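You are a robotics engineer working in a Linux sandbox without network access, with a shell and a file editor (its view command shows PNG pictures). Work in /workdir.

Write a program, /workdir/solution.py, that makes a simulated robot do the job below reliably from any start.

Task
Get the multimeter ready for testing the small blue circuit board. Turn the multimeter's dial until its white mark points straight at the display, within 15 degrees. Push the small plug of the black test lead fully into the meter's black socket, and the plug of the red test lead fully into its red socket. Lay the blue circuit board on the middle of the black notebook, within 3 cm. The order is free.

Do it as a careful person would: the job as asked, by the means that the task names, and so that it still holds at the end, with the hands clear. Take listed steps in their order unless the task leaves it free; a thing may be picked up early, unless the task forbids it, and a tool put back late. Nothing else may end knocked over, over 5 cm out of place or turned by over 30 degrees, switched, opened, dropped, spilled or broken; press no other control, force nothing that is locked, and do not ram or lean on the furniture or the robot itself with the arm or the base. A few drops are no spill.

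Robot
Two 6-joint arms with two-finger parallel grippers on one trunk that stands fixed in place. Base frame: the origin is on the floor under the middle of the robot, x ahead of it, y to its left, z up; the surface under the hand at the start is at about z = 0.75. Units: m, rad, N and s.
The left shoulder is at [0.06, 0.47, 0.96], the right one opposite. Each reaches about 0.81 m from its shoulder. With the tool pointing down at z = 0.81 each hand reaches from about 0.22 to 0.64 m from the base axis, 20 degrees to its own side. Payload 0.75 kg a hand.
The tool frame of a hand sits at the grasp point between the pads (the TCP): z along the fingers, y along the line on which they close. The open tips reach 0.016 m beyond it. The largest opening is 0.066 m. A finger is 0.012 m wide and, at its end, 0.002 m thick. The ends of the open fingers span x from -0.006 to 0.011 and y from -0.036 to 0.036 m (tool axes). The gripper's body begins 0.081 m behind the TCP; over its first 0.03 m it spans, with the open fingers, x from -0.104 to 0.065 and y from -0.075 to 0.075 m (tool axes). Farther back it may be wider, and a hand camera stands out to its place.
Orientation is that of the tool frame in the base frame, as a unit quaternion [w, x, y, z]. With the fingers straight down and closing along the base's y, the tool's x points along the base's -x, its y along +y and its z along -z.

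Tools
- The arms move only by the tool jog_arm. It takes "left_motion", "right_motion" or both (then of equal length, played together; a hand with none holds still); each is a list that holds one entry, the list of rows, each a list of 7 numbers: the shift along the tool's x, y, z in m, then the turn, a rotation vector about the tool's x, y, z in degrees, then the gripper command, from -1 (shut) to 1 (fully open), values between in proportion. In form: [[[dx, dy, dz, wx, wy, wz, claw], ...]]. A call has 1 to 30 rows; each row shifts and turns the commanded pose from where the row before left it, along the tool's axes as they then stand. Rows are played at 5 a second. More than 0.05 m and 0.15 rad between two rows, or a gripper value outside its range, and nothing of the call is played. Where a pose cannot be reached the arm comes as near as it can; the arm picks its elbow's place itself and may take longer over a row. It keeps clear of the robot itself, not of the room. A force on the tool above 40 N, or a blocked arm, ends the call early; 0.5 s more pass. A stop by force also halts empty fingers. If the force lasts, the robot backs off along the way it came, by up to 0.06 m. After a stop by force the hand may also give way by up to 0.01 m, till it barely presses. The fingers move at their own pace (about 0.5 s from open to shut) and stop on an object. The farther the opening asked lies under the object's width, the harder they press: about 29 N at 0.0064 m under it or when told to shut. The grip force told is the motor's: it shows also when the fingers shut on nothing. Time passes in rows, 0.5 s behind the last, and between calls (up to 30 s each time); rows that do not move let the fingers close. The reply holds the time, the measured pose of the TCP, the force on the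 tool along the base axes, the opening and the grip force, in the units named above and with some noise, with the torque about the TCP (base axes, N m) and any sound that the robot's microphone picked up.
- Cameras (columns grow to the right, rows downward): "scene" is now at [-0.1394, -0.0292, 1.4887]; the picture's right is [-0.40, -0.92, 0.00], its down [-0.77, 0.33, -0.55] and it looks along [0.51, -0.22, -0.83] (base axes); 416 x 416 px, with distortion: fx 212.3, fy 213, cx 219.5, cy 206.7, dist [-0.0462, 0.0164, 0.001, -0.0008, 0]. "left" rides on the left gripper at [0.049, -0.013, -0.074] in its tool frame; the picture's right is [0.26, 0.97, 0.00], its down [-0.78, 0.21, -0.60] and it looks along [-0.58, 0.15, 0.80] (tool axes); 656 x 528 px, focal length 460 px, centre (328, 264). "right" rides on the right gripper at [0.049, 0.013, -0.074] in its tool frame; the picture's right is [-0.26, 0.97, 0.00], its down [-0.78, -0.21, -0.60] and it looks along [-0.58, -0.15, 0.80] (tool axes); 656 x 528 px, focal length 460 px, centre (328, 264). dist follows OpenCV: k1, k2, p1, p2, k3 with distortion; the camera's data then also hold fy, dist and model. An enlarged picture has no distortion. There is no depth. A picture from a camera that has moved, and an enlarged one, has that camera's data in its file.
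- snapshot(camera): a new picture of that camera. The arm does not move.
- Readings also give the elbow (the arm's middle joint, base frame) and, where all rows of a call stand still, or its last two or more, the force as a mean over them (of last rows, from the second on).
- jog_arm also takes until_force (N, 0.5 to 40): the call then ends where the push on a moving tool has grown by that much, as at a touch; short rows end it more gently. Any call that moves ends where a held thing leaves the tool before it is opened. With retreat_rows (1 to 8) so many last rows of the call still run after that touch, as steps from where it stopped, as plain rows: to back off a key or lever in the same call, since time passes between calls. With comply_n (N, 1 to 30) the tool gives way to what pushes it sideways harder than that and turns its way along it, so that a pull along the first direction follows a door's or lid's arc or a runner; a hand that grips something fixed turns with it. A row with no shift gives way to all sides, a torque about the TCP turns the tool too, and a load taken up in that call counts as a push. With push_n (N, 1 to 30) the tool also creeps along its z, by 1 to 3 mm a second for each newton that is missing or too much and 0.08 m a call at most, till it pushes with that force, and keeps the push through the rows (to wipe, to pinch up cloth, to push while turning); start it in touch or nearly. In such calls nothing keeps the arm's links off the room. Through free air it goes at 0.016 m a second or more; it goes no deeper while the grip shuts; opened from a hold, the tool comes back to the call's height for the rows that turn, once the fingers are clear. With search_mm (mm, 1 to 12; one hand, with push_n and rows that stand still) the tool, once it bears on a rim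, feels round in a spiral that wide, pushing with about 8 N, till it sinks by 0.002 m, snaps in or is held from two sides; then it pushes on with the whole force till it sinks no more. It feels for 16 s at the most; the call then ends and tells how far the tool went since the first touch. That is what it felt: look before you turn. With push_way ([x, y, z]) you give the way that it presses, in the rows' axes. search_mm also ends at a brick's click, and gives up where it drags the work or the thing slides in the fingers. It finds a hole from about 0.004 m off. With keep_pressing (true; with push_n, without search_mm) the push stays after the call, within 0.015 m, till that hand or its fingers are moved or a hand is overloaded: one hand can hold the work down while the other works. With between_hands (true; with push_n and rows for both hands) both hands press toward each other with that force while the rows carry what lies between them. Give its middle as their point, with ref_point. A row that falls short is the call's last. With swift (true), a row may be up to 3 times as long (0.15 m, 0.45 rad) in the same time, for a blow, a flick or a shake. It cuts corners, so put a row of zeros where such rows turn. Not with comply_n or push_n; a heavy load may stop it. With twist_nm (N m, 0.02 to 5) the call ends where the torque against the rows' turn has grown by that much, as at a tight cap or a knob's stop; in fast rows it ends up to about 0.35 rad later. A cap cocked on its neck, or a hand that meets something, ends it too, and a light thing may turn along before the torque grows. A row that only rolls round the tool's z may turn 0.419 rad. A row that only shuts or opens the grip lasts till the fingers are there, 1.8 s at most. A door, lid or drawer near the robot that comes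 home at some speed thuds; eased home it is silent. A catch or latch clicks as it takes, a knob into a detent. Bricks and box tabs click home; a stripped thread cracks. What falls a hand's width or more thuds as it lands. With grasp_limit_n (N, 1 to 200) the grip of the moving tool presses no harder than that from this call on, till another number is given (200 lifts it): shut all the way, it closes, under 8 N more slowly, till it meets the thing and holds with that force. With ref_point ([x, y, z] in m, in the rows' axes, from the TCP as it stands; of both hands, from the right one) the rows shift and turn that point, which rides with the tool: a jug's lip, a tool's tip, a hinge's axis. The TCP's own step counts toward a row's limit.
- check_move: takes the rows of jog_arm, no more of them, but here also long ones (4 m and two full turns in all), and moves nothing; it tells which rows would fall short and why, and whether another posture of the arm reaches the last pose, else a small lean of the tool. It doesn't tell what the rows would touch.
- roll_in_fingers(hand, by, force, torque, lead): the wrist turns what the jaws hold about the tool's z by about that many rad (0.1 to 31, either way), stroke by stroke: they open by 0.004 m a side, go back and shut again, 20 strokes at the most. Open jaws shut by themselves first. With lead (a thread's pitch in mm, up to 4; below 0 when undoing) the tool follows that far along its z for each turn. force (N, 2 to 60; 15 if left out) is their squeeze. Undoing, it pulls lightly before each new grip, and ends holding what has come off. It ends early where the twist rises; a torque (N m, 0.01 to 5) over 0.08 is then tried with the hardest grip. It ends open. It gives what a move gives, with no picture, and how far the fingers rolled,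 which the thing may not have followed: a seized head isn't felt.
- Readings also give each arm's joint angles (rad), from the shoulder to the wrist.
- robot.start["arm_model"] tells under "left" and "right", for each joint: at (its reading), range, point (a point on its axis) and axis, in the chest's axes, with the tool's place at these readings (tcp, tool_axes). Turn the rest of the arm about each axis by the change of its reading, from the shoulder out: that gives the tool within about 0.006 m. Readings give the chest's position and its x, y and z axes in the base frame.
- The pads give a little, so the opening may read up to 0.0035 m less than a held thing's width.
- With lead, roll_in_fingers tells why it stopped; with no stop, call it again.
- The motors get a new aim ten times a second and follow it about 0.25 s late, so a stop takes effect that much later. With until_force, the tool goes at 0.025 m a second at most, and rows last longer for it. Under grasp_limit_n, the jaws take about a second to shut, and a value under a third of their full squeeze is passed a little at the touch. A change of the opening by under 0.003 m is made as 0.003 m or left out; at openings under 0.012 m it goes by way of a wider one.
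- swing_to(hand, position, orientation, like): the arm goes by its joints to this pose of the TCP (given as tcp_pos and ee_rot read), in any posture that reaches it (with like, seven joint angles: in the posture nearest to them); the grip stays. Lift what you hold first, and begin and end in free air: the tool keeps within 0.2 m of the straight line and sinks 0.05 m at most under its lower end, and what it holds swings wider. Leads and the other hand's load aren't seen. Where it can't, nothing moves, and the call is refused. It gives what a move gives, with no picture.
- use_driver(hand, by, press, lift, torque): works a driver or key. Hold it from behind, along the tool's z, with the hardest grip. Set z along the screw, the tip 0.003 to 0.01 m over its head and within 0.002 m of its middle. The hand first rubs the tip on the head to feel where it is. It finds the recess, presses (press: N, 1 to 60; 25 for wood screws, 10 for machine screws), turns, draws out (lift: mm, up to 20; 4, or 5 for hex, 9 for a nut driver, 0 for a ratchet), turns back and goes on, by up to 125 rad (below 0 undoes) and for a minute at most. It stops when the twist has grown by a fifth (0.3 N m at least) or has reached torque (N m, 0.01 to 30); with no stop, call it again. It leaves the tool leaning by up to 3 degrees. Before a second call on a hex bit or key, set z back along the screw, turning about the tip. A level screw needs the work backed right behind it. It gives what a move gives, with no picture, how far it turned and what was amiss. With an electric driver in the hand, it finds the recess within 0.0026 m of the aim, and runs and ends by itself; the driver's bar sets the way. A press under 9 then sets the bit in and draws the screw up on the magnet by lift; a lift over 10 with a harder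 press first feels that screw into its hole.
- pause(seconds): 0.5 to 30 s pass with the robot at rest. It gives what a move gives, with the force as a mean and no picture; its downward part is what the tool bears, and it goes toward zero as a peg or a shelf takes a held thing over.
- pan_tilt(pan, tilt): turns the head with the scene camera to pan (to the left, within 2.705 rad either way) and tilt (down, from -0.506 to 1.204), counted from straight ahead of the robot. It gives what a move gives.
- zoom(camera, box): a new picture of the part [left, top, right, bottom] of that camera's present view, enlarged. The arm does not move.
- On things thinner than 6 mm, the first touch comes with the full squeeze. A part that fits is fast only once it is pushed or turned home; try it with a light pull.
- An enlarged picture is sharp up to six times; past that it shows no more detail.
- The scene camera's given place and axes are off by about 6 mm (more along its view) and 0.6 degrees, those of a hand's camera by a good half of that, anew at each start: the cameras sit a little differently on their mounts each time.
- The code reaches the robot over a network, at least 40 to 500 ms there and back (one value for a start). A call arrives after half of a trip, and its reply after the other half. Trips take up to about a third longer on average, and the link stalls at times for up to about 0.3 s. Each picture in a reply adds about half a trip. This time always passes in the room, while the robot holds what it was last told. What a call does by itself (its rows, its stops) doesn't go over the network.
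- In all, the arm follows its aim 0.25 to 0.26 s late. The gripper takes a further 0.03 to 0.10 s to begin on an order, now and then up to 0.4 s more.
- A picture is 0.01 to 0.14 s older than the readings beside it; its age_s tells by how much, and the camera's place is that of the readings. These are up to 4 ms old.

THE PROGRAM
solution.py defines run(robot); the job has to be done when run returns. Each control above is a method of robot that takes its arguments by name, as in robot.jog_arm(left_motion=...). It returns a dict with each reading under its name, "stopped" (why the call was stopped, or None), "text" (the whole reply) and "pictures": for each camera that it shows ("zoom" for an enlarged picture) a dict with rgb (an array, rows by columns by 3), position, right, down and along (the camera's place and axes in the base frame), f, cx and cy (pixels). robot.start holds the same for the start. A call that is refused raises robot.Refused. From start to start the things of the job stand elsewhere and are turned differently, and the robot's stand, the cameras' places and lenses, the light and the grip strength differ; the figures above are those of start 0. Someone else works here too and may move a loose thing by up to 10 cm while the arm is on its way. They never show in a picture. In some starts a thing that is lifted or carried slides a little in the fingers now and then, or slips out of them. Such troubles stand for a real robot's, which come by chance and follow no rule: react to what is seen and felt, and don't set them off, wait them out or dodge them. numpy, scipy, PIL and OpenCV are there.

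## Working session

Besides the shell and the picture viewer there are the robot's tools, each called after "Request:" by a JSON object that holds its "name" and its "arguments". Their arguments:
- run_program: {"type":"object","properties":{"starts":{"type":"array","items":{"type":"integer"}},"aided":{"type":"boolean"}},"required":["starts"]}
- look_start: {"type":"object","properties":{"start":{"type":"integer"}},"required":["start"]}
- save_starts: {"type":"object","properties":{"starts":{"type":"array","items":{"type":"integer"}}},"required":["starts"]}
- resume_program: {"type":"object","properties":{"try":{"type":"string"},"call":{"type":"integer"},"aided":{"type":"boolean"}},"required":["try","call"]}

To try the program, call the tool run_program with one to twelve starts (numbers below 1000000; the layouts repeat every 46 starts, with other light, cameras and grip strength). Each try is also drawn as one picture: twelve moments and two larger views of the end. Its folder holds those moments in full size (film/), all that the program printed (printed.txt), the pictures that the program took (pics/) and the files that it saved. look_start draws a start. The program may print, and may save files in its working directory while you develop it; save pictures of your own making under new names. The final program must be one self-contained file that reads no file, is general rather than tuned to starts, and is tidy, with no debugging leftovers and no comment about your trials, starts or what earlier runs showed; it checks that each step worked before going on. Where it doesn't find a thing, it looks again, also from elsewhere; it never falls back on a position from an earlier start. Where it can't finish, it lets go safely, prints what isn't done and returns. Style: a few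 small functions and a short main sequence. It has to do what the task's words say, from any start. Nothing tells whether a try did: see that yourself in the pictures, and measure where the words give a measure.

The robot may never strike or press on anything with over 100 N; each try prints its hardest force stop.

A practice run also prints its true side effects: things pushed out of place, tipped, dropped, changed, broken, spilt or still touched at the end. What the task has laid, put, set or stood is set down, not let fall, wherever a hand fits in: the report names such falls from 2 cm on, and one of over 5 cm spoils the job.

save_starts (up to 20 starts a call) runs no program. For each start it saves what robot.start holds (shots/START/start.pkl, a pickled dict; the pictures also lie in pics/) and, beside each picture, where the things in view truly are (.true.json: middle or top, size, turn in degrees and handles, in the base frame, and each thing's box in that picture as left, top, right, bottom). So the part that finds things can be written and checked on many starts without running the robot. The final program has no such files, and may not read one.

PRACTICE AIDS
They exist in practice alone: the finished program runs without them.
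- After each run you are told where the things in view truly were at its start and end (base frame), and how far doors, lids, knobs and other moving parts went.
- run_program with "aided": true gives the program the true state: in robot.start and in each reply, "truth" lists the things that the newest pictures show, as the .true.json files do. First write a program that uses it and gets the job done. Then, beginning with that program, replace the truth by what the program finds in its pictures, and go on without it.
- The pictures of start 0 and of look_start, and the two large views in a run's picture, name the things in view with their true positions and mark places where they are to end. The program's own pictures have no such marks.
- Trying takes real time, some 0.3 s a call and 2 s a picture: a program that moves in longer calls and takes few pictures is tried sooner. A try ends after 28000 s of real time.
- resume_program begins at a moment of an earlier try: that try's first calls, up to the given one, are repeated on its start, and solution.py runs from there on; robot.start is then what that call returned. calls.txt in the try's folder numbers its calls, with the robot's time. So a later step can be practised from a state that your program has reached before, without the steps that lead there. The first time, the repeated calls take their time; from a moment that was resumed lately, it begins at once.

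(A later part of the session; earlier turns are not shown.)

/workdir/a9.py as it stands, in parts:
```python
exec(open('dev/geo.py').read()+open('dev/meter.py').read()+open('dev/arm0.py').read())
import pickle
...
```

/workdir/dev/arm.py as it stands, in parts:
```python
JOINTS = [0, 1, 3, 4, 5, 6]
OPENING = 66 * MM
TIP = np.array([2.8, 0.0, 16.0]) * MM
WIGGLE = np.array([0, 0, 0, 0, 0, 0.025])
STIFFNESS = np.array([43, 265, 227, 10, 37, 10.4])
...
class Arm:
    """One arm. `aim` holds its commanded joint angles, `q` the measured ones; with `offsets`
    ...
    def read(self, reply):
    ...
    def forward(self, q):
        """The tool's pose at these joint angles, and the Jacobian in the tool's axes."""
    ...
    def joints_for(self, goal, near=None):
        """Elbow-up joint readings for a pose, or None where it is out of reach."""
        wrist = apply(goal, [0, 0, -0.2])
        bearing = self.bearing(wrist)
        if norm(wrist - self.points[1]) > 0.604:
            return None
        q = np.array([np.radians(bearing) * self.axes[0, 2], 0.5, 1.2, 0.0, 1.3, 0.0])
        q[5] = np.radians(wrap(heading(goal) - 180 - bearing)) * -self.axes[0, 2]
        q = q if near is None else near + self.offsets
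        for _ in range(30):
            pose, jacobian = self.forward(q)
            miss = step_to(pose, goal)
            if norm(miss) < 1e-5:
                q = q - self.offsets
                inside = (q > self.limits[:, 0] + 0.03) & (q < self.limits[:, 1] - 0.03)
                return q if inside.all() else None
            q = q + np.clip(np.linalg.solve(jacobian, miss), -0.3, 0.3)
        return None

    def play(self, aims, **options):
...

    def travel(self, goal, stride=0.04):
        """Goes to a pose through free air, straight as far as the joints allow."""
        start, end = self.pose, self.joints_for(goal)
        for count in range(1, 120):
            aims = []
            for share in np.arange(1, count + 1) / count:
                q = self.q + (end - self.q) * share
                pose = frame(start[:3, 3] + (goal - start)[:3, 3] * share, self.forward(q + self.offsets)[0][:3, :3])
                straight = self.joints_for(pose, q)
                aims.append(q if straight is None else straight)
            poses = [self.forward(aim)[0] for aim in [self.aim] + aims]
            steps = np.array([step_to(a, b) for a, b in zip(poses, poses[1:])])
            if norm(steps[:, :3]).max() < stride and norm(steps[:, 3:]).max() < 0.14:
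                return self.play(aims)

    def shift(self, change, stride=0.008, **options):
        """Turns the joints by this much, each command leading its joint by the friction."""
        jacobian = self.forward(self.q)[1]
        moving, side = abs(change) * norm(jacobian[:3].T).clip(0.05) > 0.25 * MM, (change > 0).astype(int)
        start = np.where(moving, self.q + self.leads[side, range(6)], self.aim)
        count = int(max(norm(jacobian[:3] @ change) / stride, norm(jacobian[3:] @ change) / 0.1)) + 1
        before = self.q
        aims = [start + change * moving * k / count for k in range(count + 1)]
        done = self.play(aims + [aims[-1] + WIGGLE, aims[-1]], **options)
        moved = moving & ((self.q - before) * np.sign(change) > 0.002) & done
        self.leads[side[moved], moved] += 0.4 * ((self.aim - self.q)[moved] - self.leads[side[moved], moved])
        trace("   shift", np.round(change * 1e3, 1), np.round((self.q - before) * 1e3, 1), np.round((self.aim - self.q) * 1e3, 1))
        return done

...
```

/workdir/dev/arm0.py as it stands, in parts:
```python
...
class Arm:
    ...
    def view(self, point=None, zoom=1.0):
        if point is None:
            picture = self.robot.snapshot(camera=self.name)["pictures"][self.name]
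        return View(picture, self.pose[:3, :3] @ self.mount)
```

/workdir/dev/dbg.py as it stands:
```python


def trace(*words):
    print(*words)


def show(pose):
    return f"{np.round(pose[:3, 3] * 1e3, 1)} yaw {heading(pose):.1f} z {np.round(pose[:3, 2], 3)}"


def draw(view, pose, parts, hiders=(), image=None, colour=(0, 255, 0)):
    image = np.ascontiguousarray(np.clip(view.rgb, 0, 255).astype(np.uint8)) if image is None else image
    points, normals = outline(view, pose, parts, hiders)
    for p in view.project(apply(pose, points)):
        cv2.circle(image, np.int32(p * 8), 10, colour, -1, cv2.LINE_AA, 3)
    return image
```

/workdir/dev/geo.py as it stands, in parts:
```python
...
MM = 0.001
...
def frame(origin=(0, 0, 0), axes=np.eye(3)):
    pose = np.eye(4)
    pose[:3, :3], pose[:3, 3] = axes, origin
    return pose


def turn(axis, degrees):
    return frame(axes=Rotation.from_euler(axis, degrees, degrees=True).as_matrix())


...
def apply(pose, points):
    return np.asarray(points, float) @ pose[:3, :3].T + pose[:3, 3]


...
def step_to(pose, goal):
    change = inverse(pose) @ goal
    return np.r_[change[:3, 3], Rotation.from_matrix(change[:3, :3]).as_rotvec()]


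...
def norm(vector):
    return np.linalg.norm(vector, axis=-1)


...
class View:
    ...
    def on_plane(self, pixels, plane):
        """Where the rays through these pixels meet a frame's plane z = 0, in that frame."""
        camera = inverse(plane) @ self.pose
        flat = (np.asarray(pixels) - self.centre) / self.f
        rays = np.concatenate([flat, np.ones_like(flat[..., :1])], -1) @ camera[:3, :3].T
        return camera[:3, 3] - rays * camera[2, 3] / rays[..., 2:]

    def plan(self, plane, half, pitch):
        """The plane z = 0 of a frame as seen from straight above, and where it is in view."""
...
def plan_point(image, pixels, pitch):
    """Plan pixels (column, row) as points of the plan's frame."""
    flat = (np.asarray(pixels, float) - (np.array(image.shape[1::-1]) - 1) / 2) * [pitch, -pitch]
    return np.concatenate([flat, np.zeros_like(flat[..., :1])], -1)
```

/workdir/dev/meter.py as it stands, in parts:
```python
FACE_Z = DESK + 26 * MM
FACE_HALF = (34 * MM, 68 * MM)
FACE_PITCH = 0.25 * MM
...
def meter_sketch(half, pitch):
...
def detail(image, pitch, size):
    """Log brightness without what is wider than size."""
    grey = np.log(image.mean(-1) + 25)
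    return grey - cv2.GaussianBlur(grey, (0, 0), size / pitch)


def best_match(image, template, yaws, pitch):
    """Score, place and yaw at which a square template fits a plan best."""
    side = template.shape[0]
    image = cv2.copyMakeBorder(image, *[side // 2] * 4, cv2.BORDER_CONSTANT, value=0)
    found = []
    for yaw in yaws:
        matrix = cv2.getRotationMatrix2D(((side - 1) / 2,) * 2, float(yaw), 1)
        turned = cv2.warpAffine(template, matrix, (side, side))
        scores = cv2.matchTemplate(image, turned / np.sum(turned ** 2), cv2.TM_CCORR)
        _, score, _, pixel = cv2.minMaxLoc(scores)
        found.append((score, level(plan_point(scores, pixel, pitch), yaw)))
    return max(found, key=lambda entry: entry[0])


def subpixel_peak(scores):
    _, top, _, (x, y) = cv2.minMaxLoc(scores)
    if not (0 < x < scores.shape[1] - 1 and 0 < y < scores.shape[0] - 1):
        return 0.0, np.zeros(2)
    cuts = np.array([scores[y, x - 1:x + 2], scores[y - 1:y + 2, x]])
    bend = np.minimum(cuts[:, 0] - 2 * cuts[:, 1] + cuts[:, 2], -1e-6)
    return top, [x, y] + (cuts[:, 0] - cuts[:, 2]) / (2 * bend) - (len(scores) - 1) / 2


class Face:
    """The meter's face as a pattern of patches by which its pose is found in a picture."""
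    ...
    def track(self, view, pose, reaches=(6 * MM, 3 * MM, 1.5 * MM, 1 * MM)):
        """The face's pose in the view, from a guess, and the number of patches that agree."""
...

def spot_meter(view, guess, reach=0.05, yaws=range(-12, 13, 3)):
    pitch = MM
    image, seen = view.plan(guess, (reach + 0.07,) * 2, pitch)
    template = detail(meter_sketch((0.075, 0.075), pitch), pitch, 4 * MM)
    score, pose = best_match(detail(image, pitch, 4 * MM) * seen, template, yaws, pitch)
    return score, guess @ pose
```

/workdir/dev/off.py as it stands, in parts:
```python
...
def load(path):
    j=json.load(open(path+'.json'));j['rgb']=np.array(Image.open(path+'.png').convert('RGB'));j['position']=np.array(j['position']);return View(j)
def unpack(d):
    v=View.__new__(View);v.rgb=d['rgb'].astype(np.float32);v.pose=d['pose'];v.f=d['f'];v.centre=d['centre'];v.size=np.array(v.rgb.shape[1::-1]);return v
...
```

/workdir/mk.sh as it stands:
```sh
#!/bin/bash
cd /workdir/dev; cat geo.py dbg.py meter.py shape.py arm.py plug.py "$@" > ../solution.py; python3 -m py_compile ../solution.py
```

```bash
cd /workdir && cat dev/e12.py; echo ------; cat dev/e6.py; echo ------; cat dev/e13.py; ls shots shots/1 shots/1/pics; cat a13.py mont.py
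```

```text
TOWER=[(frame([0.62,0.44,0.93]),np.array([0.2,0.2,0.19]))]
def varied(poses,count):
    chosen=poses[:1]
    while len(chosen)<min(count,len(poses)):
        chosen.append(max(poses,key=lambda e:min(norm((e[1]-c[1])*[1,1,1,1,1,0.5]) for c in chosen)))
    return chosen
def scene_zoom(robot,point,half):
    v=View(robot.start['pictures']['scene']) if False else SC[0]
    m=v.project(np.array(point));h=half*v.f
    r=robot.zoom(camera='scene',box=np.int32(np.clip([*(m-h),*(m+h)],0,415)).tolist())
    return View(r['pictures']['zoom']),r
SC=[None]
def run(robot):
    global trace
    arms=[Arm(robot,'left'),Arm(robot,'right')]
    d=truth(robot.start,'range dial')[0];m=truth(robot.start,'multimeter')[0]
    T0=level([*d['pivot'][:2],FACE_Z],m['yaw'])
    for a in arms: park(a)
    r=robot.pan_tilt(pan=0.0,tilt=0.98);r=robot.snapshot(camera='scene');SC[0]=View(r['pictures']['scene']);keep('scene',SC[0],truth=r['truth'])
    for p in [(0.33,0.12),(0.33,-0.16),(0.56,0.12),(0.56,-0.16)]:
        v,r=scene_zoom(robot,[*p,DESK],0.2);keep('zoom',v,truth=r['truth'])
    v,r=scene_zoom(robot,[0.5,0.2,DESK],0.4);keep('wide',v,truth=r['truth'])
    F=Face(meter_sketch(FACE_HALF,FACE_PITCH))
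    out=[]
    log=trace;trace=lambda *w:out.append(w)
    for a in arms:
        T=T0;S=[];V=[];ns=[]
        for pose,q in varied(a.viewpoints(T0[:3,3],TOWER,0.18),4):
            a.travel(pose);v=a.look();V.append(v);s,G=spot_meter(v,T);G,n=F.track(v,G);ns.append(int(n))
            keep('cal',v,arm=a.name,q=a.q,tool=a.pose,T=G,guess=T,n=n)
            if n>=8:
                S.append((a.q,inverse(a.pose)@G));a.offsets,T=a.find_offsets(S,T)
        a.mount=a.find_mount(V)
        if S: a.offsets,T=a.find_offsets(S,T)
        log(a.name,ns,np.round(a.mount*1e3,1),*out[-1][1:])
        s=1 if a.name=='left' else -1
        for p in [(0.40,0.12*s),(0.25,0.13*s)]:
            poses=a.viewpoints(np.array([*p,DESK]),TOWER,0.3,22)
            pose=min(poses,key=lambda e:abs(wrap(heading(e[0])-180))+100*(1+e[0][2,2]))[0]
            a.travel(pose)
            r=robot.snapshot(camera=a.name);v=View(r['pictures'][a.name]);v.pose=a.pose@frame(a.mount)@inverse(a.forward(a.q)[0])@v.pose
            keep('over',v,arm=a.name,tool=a.pose,truth=r['truth'],T=T,T0=T0)
        park(a)
------

def run(robot):
    arms=[Arm(robot,'left'),Arm(robot,'right')]
    d=truth(robot.start,'range dial')[0];m=truth(robot.start,'multimeter')[0];p=truth(robot.start,'test lead plug')[0]
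    T0=level([*d['pivot'][:2],FACE_Z],m['yaw'])
    for a in arms: park(a)
    a=arms[0];colour='red'
    T,F=calibrate(a,T0);trace(show(T))
    P=level([*p['centre'][:2],DESK],p['yaw']+180)@frame([-0.006,0,0])
    tilt=20
    def grasp(P): return level(P[:3,3],heading(P))@frame([0,0,0.007])@downward(180,tilt)@frame(-TIP)
    a.travel(grasp(P)@frame([0,0,-0.05]));P=see_plug(a,colour,P,3,'far')
    a.grip(0.03)
    a.travel(grasp(P)@frame([0,0,-0.025]));a.glide(grasp(P)@frame([0,0,-0.015]));P=see_plug(a,colour,P,3,'near')
    a.settle(grasp(P),1*MM,3);P=see_plug(a,colour,P,4,'at');a.settle(grasp(P),1*MM,3)
    H=inverse(a.pose)@P;trace('H',show(H))
    a.grip(0);tell(a,'shut');H=see_held(a,colour,H,'shut')
    a.glide(frame([0,0,0.045])@a.pose);tell(a,'lifted');H=see_held(a,colour,H,'lifted')
    def goal(T,h,yaw=90): return T@level(SOCKETS[colour]+[0,0,h],yaw)@inverse(H)
    a.travel(goal(T,0.02));v=a.look();T,n=F.track(v,T);trace(n,show(T));save(v.rgb,'over');keep('over',v,T=T)
    a.settle(goal(T,0.004),1*MM,4);v=a.look();T,n=F.track(v,T);trace(n,show(T));see_held(a,colour,H,'above')
    a.settle(goal(T,0.003),.7*MM,4);v=a.look();T,n=F.track(v,T);trace(n,show(inverse(T@frame(SOCKETS[colour]))@a.pose@H))
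    a.play([a.command]);checkpoint('above',arms,T=T,F=F,H=H)
    way=(-H[:3,2]).tolist()
    a.play([a.command]*5,push_n=25,push_way=way,search_mm=5);tell(a,'search');trace(a.reply['text'])
    v=a.look();T1,n=F.track(v,T);H1=see_held(a,colour,H,'push');trace(n,'meter',show(T1),'plug',show(inverse(T1@frame(SOCKETS[colour]))@a.pose@H))
    save(v.rgb,'pushed')
    a.command=a.told
    a.grip(0.02);a.glide(frame([0,0,0.05])@a.pose);a.grip(0.066)
    save(a.look(apply(T,SOCKETS[colour]),3).rgb,'end')
    r=robot.snapshot(camera='left');trace(truth(r,'test lead plug'),truth(r,'multimeter'))
------
def run(robot):
    arms=[Arm(robot,'left'),Arm(robot,'right')];a=arms[1]
    for b in arms: park(b)
    def line(q,n): return [a.aim+(q-a.aim)*k/n for k in range(1,n+1)]
    def probe(tag):
        q=a.q.copy();v0=robot.snapshot(camera='right')['pictures']['right'];a.play([a.aim]*2);v1=robot.snapshot(camera='right')['pictures']['right']
        g=[cv2.cvtColor(np.uint8(v['rgb']),cv2.COLOR_RGB2GRAY) for v in (v0,v1)]
        fl=cv2.calcOpticalFlowFarneback(g[0],g[1],None,0.5,6,41,3,7,1.5,0)[:150]
        print(tag,'late',np.round((q-a.q)*1e3),'lead',np.round((a.aim-a.q)*1e3),'flow',np.round(np.percentile(norm(fl),[50,90]),1),v0['age_s'])
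    A=np.array([1.04,1.14,0.36,-0.08,1.52,1.96]);B=np.array([1.05,0.75,1.21,-0.12,0.8,2.01]);A[1]-=0.08;B[1]-=0.08
    a.play(line(A,30));probe('go')
    for n in (5,10,20):
        a.play(line(B,n));probe(f'retract {n}');a.play(line(A,n));probe(f'extend {n}')
    U=A-[0,0.35,0,0,0,0]
    for n in (5,10):
        a.play(line(U,n));probe(f'up {n}');a.play(line(A,n));probe(f'down {n}')
shots:
0
1
10
11
12
13
14
15
16
17
18
19
2
3
4
5
6
7
8
9

shots/1:
pics
start.pkl

shots/1/pics:
000_left.json
000_left.png
000_left.true.json
000_right.json
000_right.png
000_right.true.json
000_scene.json
000_scene.png
000_scene.true.json
exec(''.join(open(f'dev/{n}.py').read() for n in ('geo','off')))
V=pickle.load(open(sys.argv[1]+'/views.pkl','rb'))
ims=[cv2.resize(d['rgb'],(656,528)) for d in V if d['tag'] in sys.argv[2].split(',')]
sheet(ims,int(sys.argv[3]),int(sys.argv[4]))
import sys
from PIL import Image, ImageDraw
def mont(files,out,cols=2,w=656,h=528):
    rows=(len(files)+cols-1)//cols
    W=Image.new('RGB',(cols*w,rows*h))
    for k,f in enumerate(files):
        im=Image.open(f).convert('RGB'); s=min(w/im.width,h/im.height)
        im=im.resize((int(im.width*s),int(im.height*s)),Image.LANCZOS)
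        ImageDraw.Draw(im).text((3,3),f[-32:],fill=(255,255,0))
        W.paste(im,((k%cols)*w,(k//cols)*h))
    W.save(out)
if __name__=='__main__':
    mont(sys.argv[3:],'/workdir/pics/m.png',int(sys.argv[1]),int(sys.argv[2]),int(int(sys.argv[2])*528/656))
```

View /workdir/start0/pics/000_scene.png

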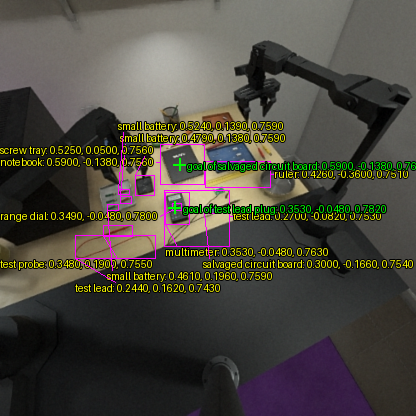

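```bash
cd /workdir && cat > a16.py <<'EOF'
exec(''.join(open(f'dev/{n}.py').read() for n in ('geo','dbg','meter','shape','arm','plug','off')))
class R: pass
r=R();r.start=pickle.load(open('shots/1/start.pkl','rb'))
arms=[Arm(r,'left'),Arm(r,'right')];a=arms[1]
print(a.points,a.axes,a.limits,a.zero)
for e in (0.2,0.36,0.5,0.6,0.7,0.8,1.0):
    q=np.array([0,0.8,e,0,1.2,0]);p=a.forward(q)[0];print(e,norm(apply(p,[0,0,-0.2])-a.points[1]))
for s in range(20):
    T={}
    for c in ('scene','left','right'):
        for t in json.load(open(f'shots/{s}/pics/000_{c}.true.json')):
            T.setdefault(t['name'],t)
    if s==0: print(T.keys()); print(T['notebook'],T['salvaged circuit board'])
    n=T['notebook'];b=T.get('salvaged circuit board');m=T.get('multimeter')
    c=np.array(n.get('centre',n.get('top')))
    print(s,'nb',c[:2],n['yaw'],[round(float(norm((c-a.points[1])[:2])),3) for a in arms],'board',b and (b['centre'][:2],b['yaw']),'meter',m and (m['centre'][:2],m['yaw']))
EOF
python3 a16.py
```

```text
[[ 0.0598 -0.47    0.9119]
 [ 0.0598 -0.47    0.9599]
 [ 0.1416 -0.3984  1.2458]
 [ 0.2921 -0.2668  1.2484]
 [ 0.3675 -0.201   1.2497]
 [ 0.3666 -0.2019  1.1449]] [[ 0.      0.      1.    ]
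 [-0.6583  0.7527  0.    ]
 [-0.6583  0.7527  0.    ]
 [ 0.7527  0.6583  0.0129]
 [-0.6583  0.7527 -0.001 ]
 [-0.0089 -0.0091 -0.9999]] [[-3.0543  3.0543]
 [-1.8151  1.2217]
 [ 0.0349  3.1067]
 [-3.0543  3.0543]
 [-1.8326  2.1991]
 [-3.0543  3.0543]] [ 0.7187  0.1676  1.3903 -0.001   1.5964  0.7166]
0.2 0.6057622953345587
0.36 0.6037377963882663
0.5 0.5987976888518272
0.6 0.593471582834737
0.7 0.5866622638249684
0.8 0.578386757110393
1.0 0.5575235614975843Traceback (most recent call last):
  File "/workdir/a16.py", line 12, in <module>
    T.setdefault(t['name'],t)
                 ~^^^^^^^^
TypeError: string indices must be integers, not 'str'
```

```bash
cd /workdir && head -c 1500 shots/1/pics/000_scene.true.json; cat summ.py
```

```text
{"time_s": 0.0, "things": [{"name": "range dial", "centre": [0.417, 0.065, 0.78], "handles": [[0.417, 0.065, 0.783]], "moves": "turns", "axis": [0.0, 0.0, -1.0], "pivot": [0.417, 0.065, 0.776], "now": 45.0, "shut_open": [0.0, 270.0], "box": [189, 179, 196, 185]}, {"name": "multimeter", "centre": [0.417, 0.069, 0.763], "size": [0.068, 0.126, 0.026], "yaw": 4.0, "tilt": 0, "foot_top_z": [0.75, 0.776], "box": [179, 175, 206, 193]}, {"name": "test lead plug", "centre": [0.38, -0.029, 0.757], "size": [0.021, 0.009, 0.015], "yaw": -94.0, "tilt": 1, "foot_top_z": [0.75, 0.765]}, {"name": "salvaged circuit board", "centre": [0.42, -0.127, 0.754], "size": [0.042, 0.032, 0.008], "yaw": -109.0, "tilt": 0, "foot_top_z": [0.75, 0.758], "box": [226, 177, 234, 183]}, {"name": "notebook", "centre": [0.583, -0.048, 0.756], "size": [0.155, 0.21, 0.013], "yaw": -89.0, "tilt": 0, "foot_top_z": [0.75, 0.763], "box": [197, 144, 228, 175]}, {"name": "test probe", "centre": [0.341, -0.21, 0.756], "size": [0.112, 0.013, 0.013], "yaw": -90.0, "tilt": 13, "foot_top_z":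 [0.747, 0.765], "box": [238, 189, 259, 193]}, {"name": "spare circuit board", "centre": [0.42, -0.19, 0.754], "size": [0.042, 0.032, 0.008], "yaw": -90.0, "tilt": 0, "foot_top_z": [0.75, 0.758], "box": [238, 176, 247, 182]}, {"name": "test lead", "centre": [0.35, 0.198, 0.752], "corners": [[0.384, 0.365, 0.752], [0.348, 0.378, 0.752], [0.342, 0.014, 0.752], [0.381, -0.016, 0.76]], "top_z": 0.761, "box": [129, 188, 210, 215]}, {"name": "timport json,glob,pickle,sys
for i in map(int,sys.argv[1:]):
    s=pickle.load(open(f'shots/{i}/start.pkl','rb'))
    print('---',i,s['left_tcp_pos'],s['right_tcp_pos'],s['head pan, tilt'],s['pictures']['scene']['position'],s['pictures']['scene']['f'],s['pictures']['scene']['rgb'].shape,s['pictures']['left']['f'],s['pictures']['left']['rgb'].shape)
    seen=set()
    for c in ['scene','left','right']:
        t=json.load(open(f'shots/{i}/pics/000_{c}.true.json'))
        for o in t['things']:
            k=(o['name'],tuple(o.get('centre',o.get('top',[]))))
            if k in seen: continue
            seen.add(k)
            if any(w in o['name'] for w in ['dial','multim','board','noteb','test','plug']):
                print('  ',o['name'],o.get('centre'),o.get('size'),o.get('yaw'),o.get('now',''),o.get('tilt',''))
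```

```bash
cd /workdir && sed -i "s/for t in json.load(open(f'shots\/{s}\/pics\/000_{c}.true.json')):/for t in json.load(open(f'shots\/{s}\/pics\/000_{c}.true.json'))['things']:/" a16.py && python3 a16.py | tail -22
```

```text
dict_keys(['range dial', 'multimeter', 'salvaged circuit board', 'notebook', 'test probe', 'small battery', 'case screw', 'power resistor', 'test lead', 'ruler', 'screw tray'])
{'name': 'notebook', 'centre': [0.59, -0.138, 0.756], 'size': [0.155, 0.21, 0.013], 'yaw': -90.0, 'tilt': 0, 'foot_top_z': [0.75, 0.763], 'box': [160, 144, 204, 184]} {'name': 'salvaged circuit board', 'centre': [0.3, -0.166, 0.754], 'size': [0.042, 0.032, 0.008], 'yaw': -109.0, 'tilt': 0, 'foot_top_z': [0.75, 0.758], 'box': [204, 206, 214, 213]}
0 nb [ 0.59  -0.138] -90.0 [0.807, 0.626] board ([0.3, -0.166], -109.0) meter ([0.353, -0.048], -95.0)
1 nb [ 0.583 -0.048] -89.0 [0.736, 0.672] board ([0.42, -0.127], -109.0) meter ([0.417, 0.069], 4.0)
2 nb [ 0.603 -0.176] -180.0 [0.844, 0.618] board ([0.346, -0.128], 168.0) meter ([0.37, -0.05], -90.0)
3 nb [ 0.56 -0.13] -90.0 [0.781, 0.605] board ([0.39, -0.036], -16.0) meter ([0.276, -0.019], 95.0)
4 nb [ 0.609 -0.122] 10.0 [0.807, 0.65] board ([0.281, -0.157], 53.0) meter ([0.297, 0.042], -83.0)
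5 nb [ 0.627 -0.116] -112.0 [0.815, 0.669] board ([0.433, -0.126], 111.0) meter ([0.416, -0.017], -20.0)
6 nb [0.52  0.014] -92.0 [0.648, 0.668] board ([0.364, -0.047], 32.0) meter ([0.308, 0.132], -29.0)
7 nb [ 0.561 -0.112] 84.0 [0.768, 0.616] board ([0.307, -0.092], -103.0) meter ([0.36, -0.011], 96.0)
8 nb [0.574 0.005] 92.0 [0.693, 0.7] board ([0.291, -0.024], -119.0) meter ([0.348, 0.067], 82.0)
9 nb [ 0.59  -0.097] -78.0 [0.776, 0.648] board ([0.405, -0.08], 131.0) meter ([0.385, 0.041], 168.0)
10 nb [ 0.647 -0.083] -91.0 [0.806, 0.703] board ([0.356, -0.157], -37.0) meter ([0.428, -0.008], 91.0)
11 nb [ 0.563 -0.056] 89.0 [0.728, 0.652] board ([0.346, -0.042], -86.0) meter ([0.348, 0.103], 76.0)
12 nb [ 0.64  -0.118] 94.0 [0.826, 0.679] board ([0.435, -0.119], 0.0) meter ([0.442, -0.007], -1.0)
13 nb [ 0.626 -0.076] 14.0 [0.786, 0.69] board ([0.401, -0.131], 86.0) meter ([0.416, -0.002], 12.0)
14 nb [ 0.583 -0.069] -90.0 [0.751, 0.659] board ([0.249, -0.098], -24.0) meter ([0.351, 0.096], 7.0)
15 nb [ 0.619 -0.065] 1.0 [0.774, 0.69] board ([0.401, -0.128], 135.0) meter ([0.391, 0.094], -172.0)
16 nb [ 0.632 -0.077] -1.0 [0.791, 0.694] board ([0.448, -0.077], 137.0) meter ([0.457, 0.07], -21.0)
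17 nb [ 0.603 -0.114] 174.0 [0.797, 0.649] board ([0.385, -0.175], -126.0) meter ([0.377, -0.042], -12.0)
18 nb [ 0.579 -0.075] 91.0 [0.753, 0.652] board ([0.377, -0.037], -62.0) meter ([0.361, 0.085], 33.0)
19 nb [ 0.593 -0.118] -86.0 [0.794, 0.639] board ([0.358, -0.103], 160.0) meter ([0.359, 0.083], 161.0)
```

```bash
cd /workdir && python3 a13.py runs/016_start6 scene,zoom,wide,cal,over 5 380
```

```text
(no output)
```

View /workdir/pics/m.png

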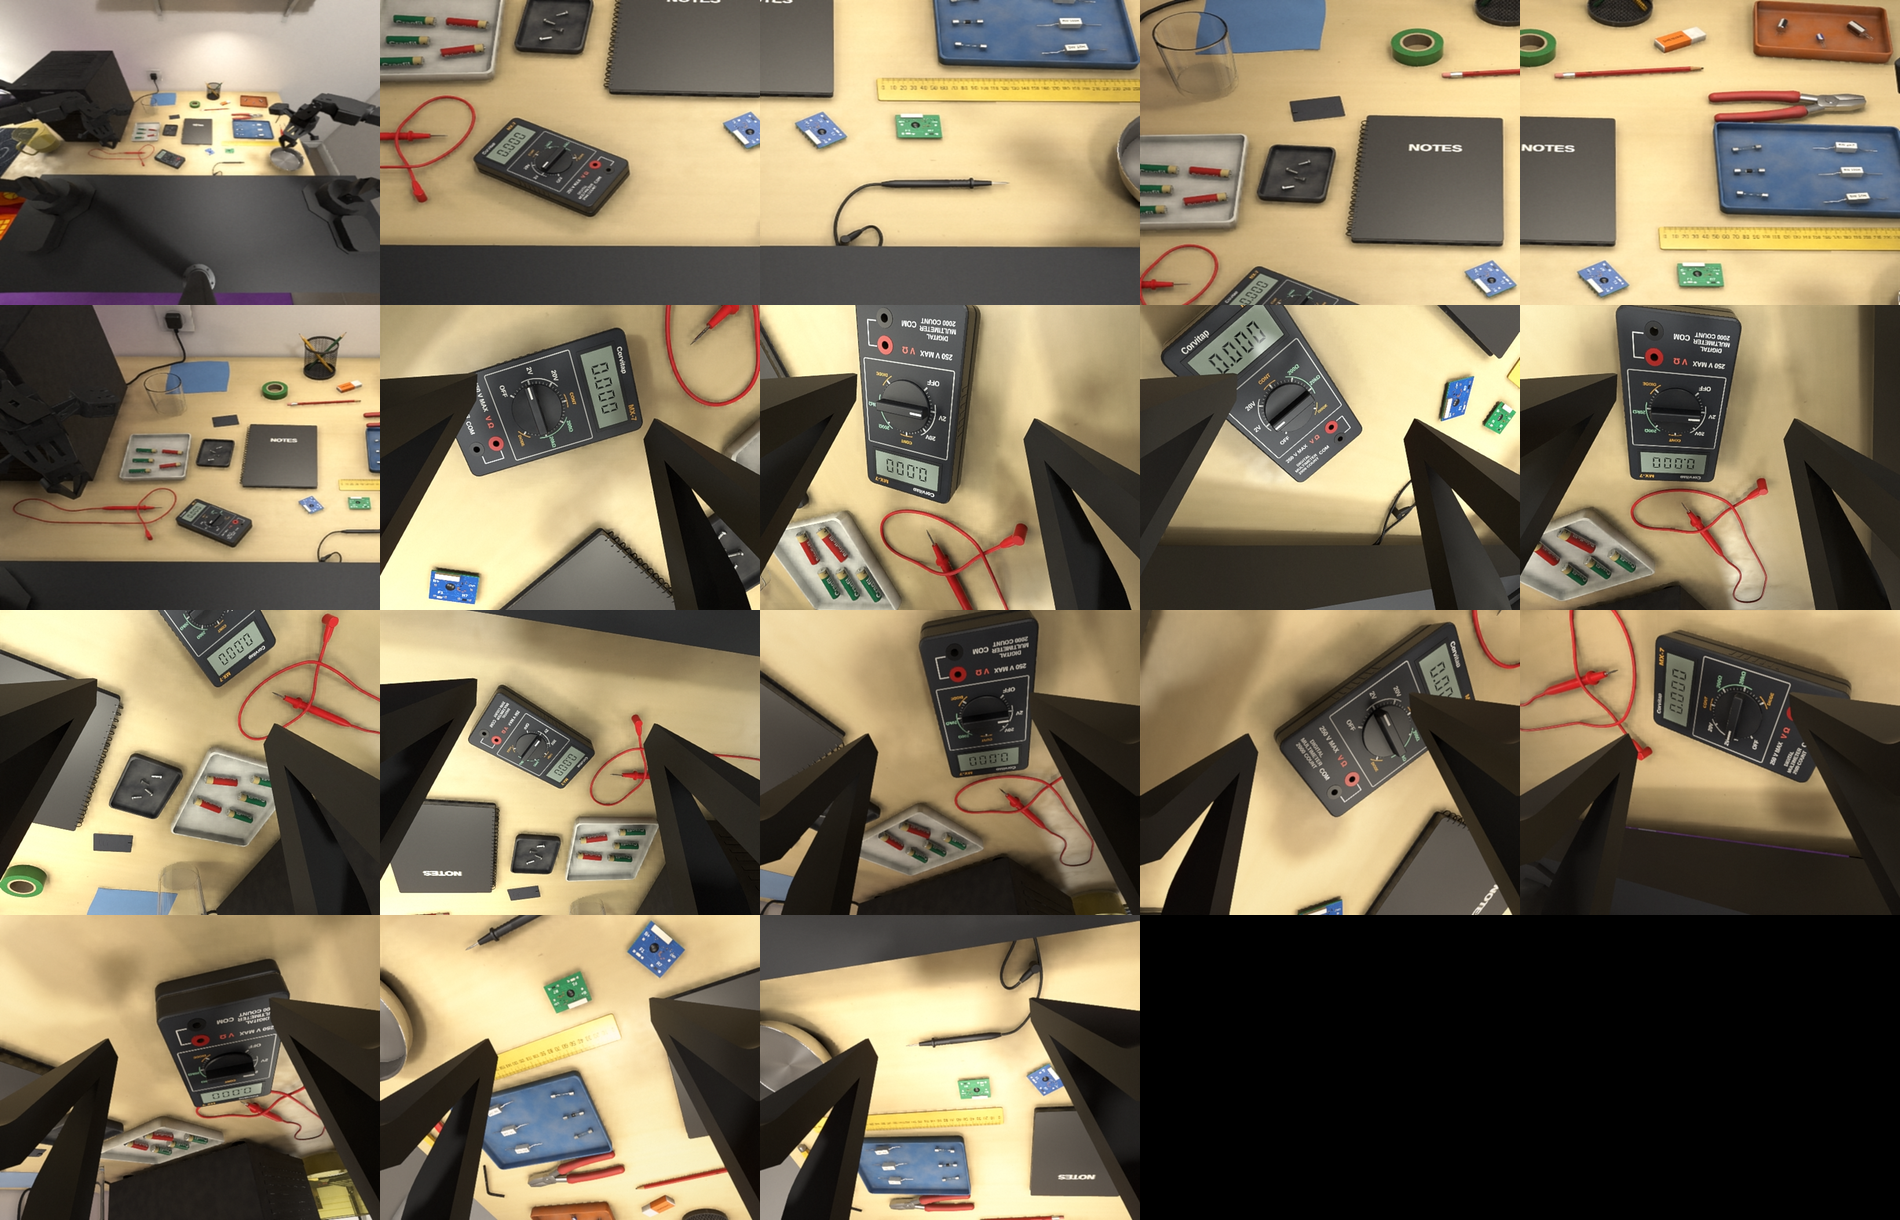

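```bash
cd /workdir && python3 - <<'EOF'
import re
s=open('dev/meter.py').read()
a=s.index('def best_match');b=s.index('def subpixel_peak')
s=s[:a]+s[b:]
a=s.index('def spot_meter')
s=s[:a]+'''def spot_meter(view, guess, reach, yaws):
    """Score and pose of the best likeness of the meter within reach of a guess."""
    def features(image):
        return np.tanh(4 * detail(cv2.GaussianBlur(image, (0, 0), 0.6), MM, 3 * MM))

    template = features(meter_sketch((0.05, 0.08), MM))[15:-23, 18:-18]
    image, seen = view.plan(guess, (reach + 0.075,) * 2, MM)
    image, found = features(image) * seen, []
    for yaw in yaws:
        matrix = cv2.getRotationMatrix2D((np.array(image.shape) - 1) / 2, -float(yaw), 1)
        turned = cv2.warpAffine(image, matrix, image.shape)
        scores = cv2.matchTemplate(turned, template, cv2.TM_CCOEFF_NORMED)
        _, score, _, pixel = cv2.minMaxLoc(scores)
        found.append((score, guess @ turn("z", yaw) @ frame(plan_point(image, np.add(pixel, (32, 65)), MM))))
    return max(found, key=lambda entry: entry[0])
'''
open('dev/meter.py','w').write(s)
s=open('dev/arm.py').read()
s=s.replace('> 0.604:','> REACH:').replace('OPENING = 66 * MM\n','OPENING = 66 * MM\nREACH = 0.59\n')
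a=s.index('    def travel');b=s.index('    def shift')
s=s[:a]+'''    def travel(self, goal, pace=1.0):
        """Goes to a pose through free air, straight as far as the joints allow."""
        start, end = self.pose, self.joints_for(goal)
        path = [self.aim]
        for share in np.linspace(0.1, 1, 10):
            q = self.q + (end - self.q) * share
            pose = frame(start[:3, 3] + (goal - start)[:3, 3] * share, self.forward(q + self.offsets)[0][:3, :3])
            straight = self.joints_for(pose, q)
            path.append(q if straight is None else straight)
        poses = [self.forward(q)[0] for q in path]
        steps = np.array([step_to(a, b) for a, b in zip(poses, poses[1:])])
        lengths = np.max([norm(steps[:, :3]) / 0.035, norm(steps[:, 3:]) / 0.13,
                          abs(np.diff(path, axis=0)[:, :3]).max(1) / 0.07], 0)
        stations = np.r_[0, np.cumsum(lengths)] / pace
        rows = np.linspace(0, stations[-1], int(stations[-1]) + 2)[1:]
        aims = np.column_stack([np.interp(rows, stations, angles) for angles in np.transpose(path)])
        return self.play([*aims, end, end])

'''+s[b:]
open('dev/arm.py','w').write(s)
EOF
cat > a14.py <<'EOF'
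exec(''.join(open(f'dev/{n}.py').read() for n in ('geo','dbg','meter','shape','arm','plug','off')))
F=Face(meter_sketch(FACE_HALF,FACE_PITCH))
for run in sys.argv[1:]:
  for d in pickle.load(open(run+'/views.pkl','rb')):
    if d['tag']=='cal':
        v=unpack(d);t=time.time();s,G=spot_meter(v,d['guess'],0.05,range(-12,13,3));G2,n=F.track(v,G)
        print(d['arm'],round(s,2),n,d['n'],np.round(step_to(G,G2)*1e3),np.round(step_to(d['guess'],G)*1e3),round(time.time()-t,2))
    if d['tag']=='zoom':
        v=unpack(d);c=v.on_plane(v.size/2,frame([0,0,FACE_Z]))+[0,0,FACE_Z];t=time.time();s,G=spot_meter(v,frame(c),0.13,range(0,360,5));G2,n=F.track(v,G)
        print('zoom',round(s,2),show(G),n,round(time.time()-t,2),[x['pivot'] for x in d['truth'] if 'pivot' in x])
EOF
python3 a14.py runs/016_start1 runs/016_start6
```

```text
zoom 0.59 [423.7  57.8 776. ] yaw 5.0 z [0. 0. 1.] 9 0.96 [[0.417, 0.065, 0.776]]
zoom 0.31 [433.4 -33.1 776. ] yaw -90.0 z [0. 0. 1.] 0 0.45 [[0.417, 0.065, 0.776]]
zoom 0.57 [423.9  56.8 776. ] yaw 5.0 z [0. 0. 1.] 11 0.68 [[0.417, 0.065, 0.776]]
zoom 0.3 [433.1 -33.4 776. ] yaw -90.0 z [0. 0. 1.] 0 0.44 [[0.417, 0.065, 0.776]]
left 0.28 13 0 [  3.  -0. -11.  82. -54.  19.] [ 7.  8.  0.  0.  0. -0.] 0.32
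left 0.29 13 13 [  6.   3.  -9.  50. -22.  39.] [ -6.  -5.   0.   0.   0. -52.] 0.34
left 0.47 13 13 [ -1.  -0.  -1.  38. -51. -18.] [ 1.  1.  0.  0.  0. 52.] 0.37
left 0.65 11 11 [  0.  -1.   1.   9. -17.   3.] [1. 6. 0. 0. 0. 0.] 0.37
right 0.27 13 13 [  4.   7.  -8. -81. -24. -25.] [  0. -20.   0.   0.   0.  52.] 0.39
right 0.21 0 0 [ 0.  0.  0.  0.  0. -0.] [  65.  -73.    0.    0.    0. -105.] 0.09
right 0.22 0 0 [ 0. -0.  0.  0.  0.  0.] [ 61. -71.   0.   0.   0. -52.] 0.12
right 0.7 14 14 [ 1. -0.  0.  3. -2. -2.] [1. 1. 0. 0. 0. 0.] 0.36
zoom 0.53 [303.  133.7 776. ] yaw -30.0 z [0. 0. 1.] 14 0.71 [[0.306, 0.128, 0.776]]
zoom 0.3 [234.2 -16.4 776. ] yaw 90.0 z [0. 0. 1.] 0 0.44 [[0.306, 0.128, 0.776]]
zoom 0.29 [425.7 158.9 776. ] yaw -95.0 z [0. 0. 1.] 0 0.43 [[0.306, 0.128, 0.776]]
zoom 0.28 [450.9 -86.7 776. ] yaw 0.0 z [0. 0. 1.] 0 0.44 [[0.306, 0.128, 0.776]]
left 0.59 14 14 [ 1. -1. -3. 25.  7. -8.] [ -2.   2.   0.   0.   0. 105.] 0.32
left 0.5 12 12 [ -1.   1.   1. -59.  14. -52.] [ 3.  2.  0.  0.  0. 52.] 0.35
left 0.57 11 11 [ 0. -1. -2. -5. -4.  5.] [-1.  3.  0.  0.  0. -0.] 0.33
left 0.67 14 14 [  1.   1.  -1.   0. -11.   5.] [1. 0. 0. 0. 0. 0.] 0.32
right 0.19 14 14 [-1. 10. -9. -4. 16. 15.] [ 3. -2.  0.  0.  0. -0.] 0.31
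right 0.43 11 11 [ 2.  1. -3. -9.  5. -2.] [ 5. -9.  0.  0.  0. -0.] 0.31
right 0.64 8 8 [-0.  0. -0. 14. -7.  1.] [-12.  -4.   0.   0.   0.   0.] 0.34
right 0.41 13 13 [ -1.  -5.   3.   4. -17.  -8.] [ 2. 15.  0.  0.  0.  0.] 0.32
```

```bash
cd /workdir && sed -i 's/s,G=spot_meter(v,T)/s,G=spot_meter(v,T,0.02,range(-12,13,3))/' dev/e12.py && ./mk.sh xlib.py e12.py
```

```text
(no output)
```

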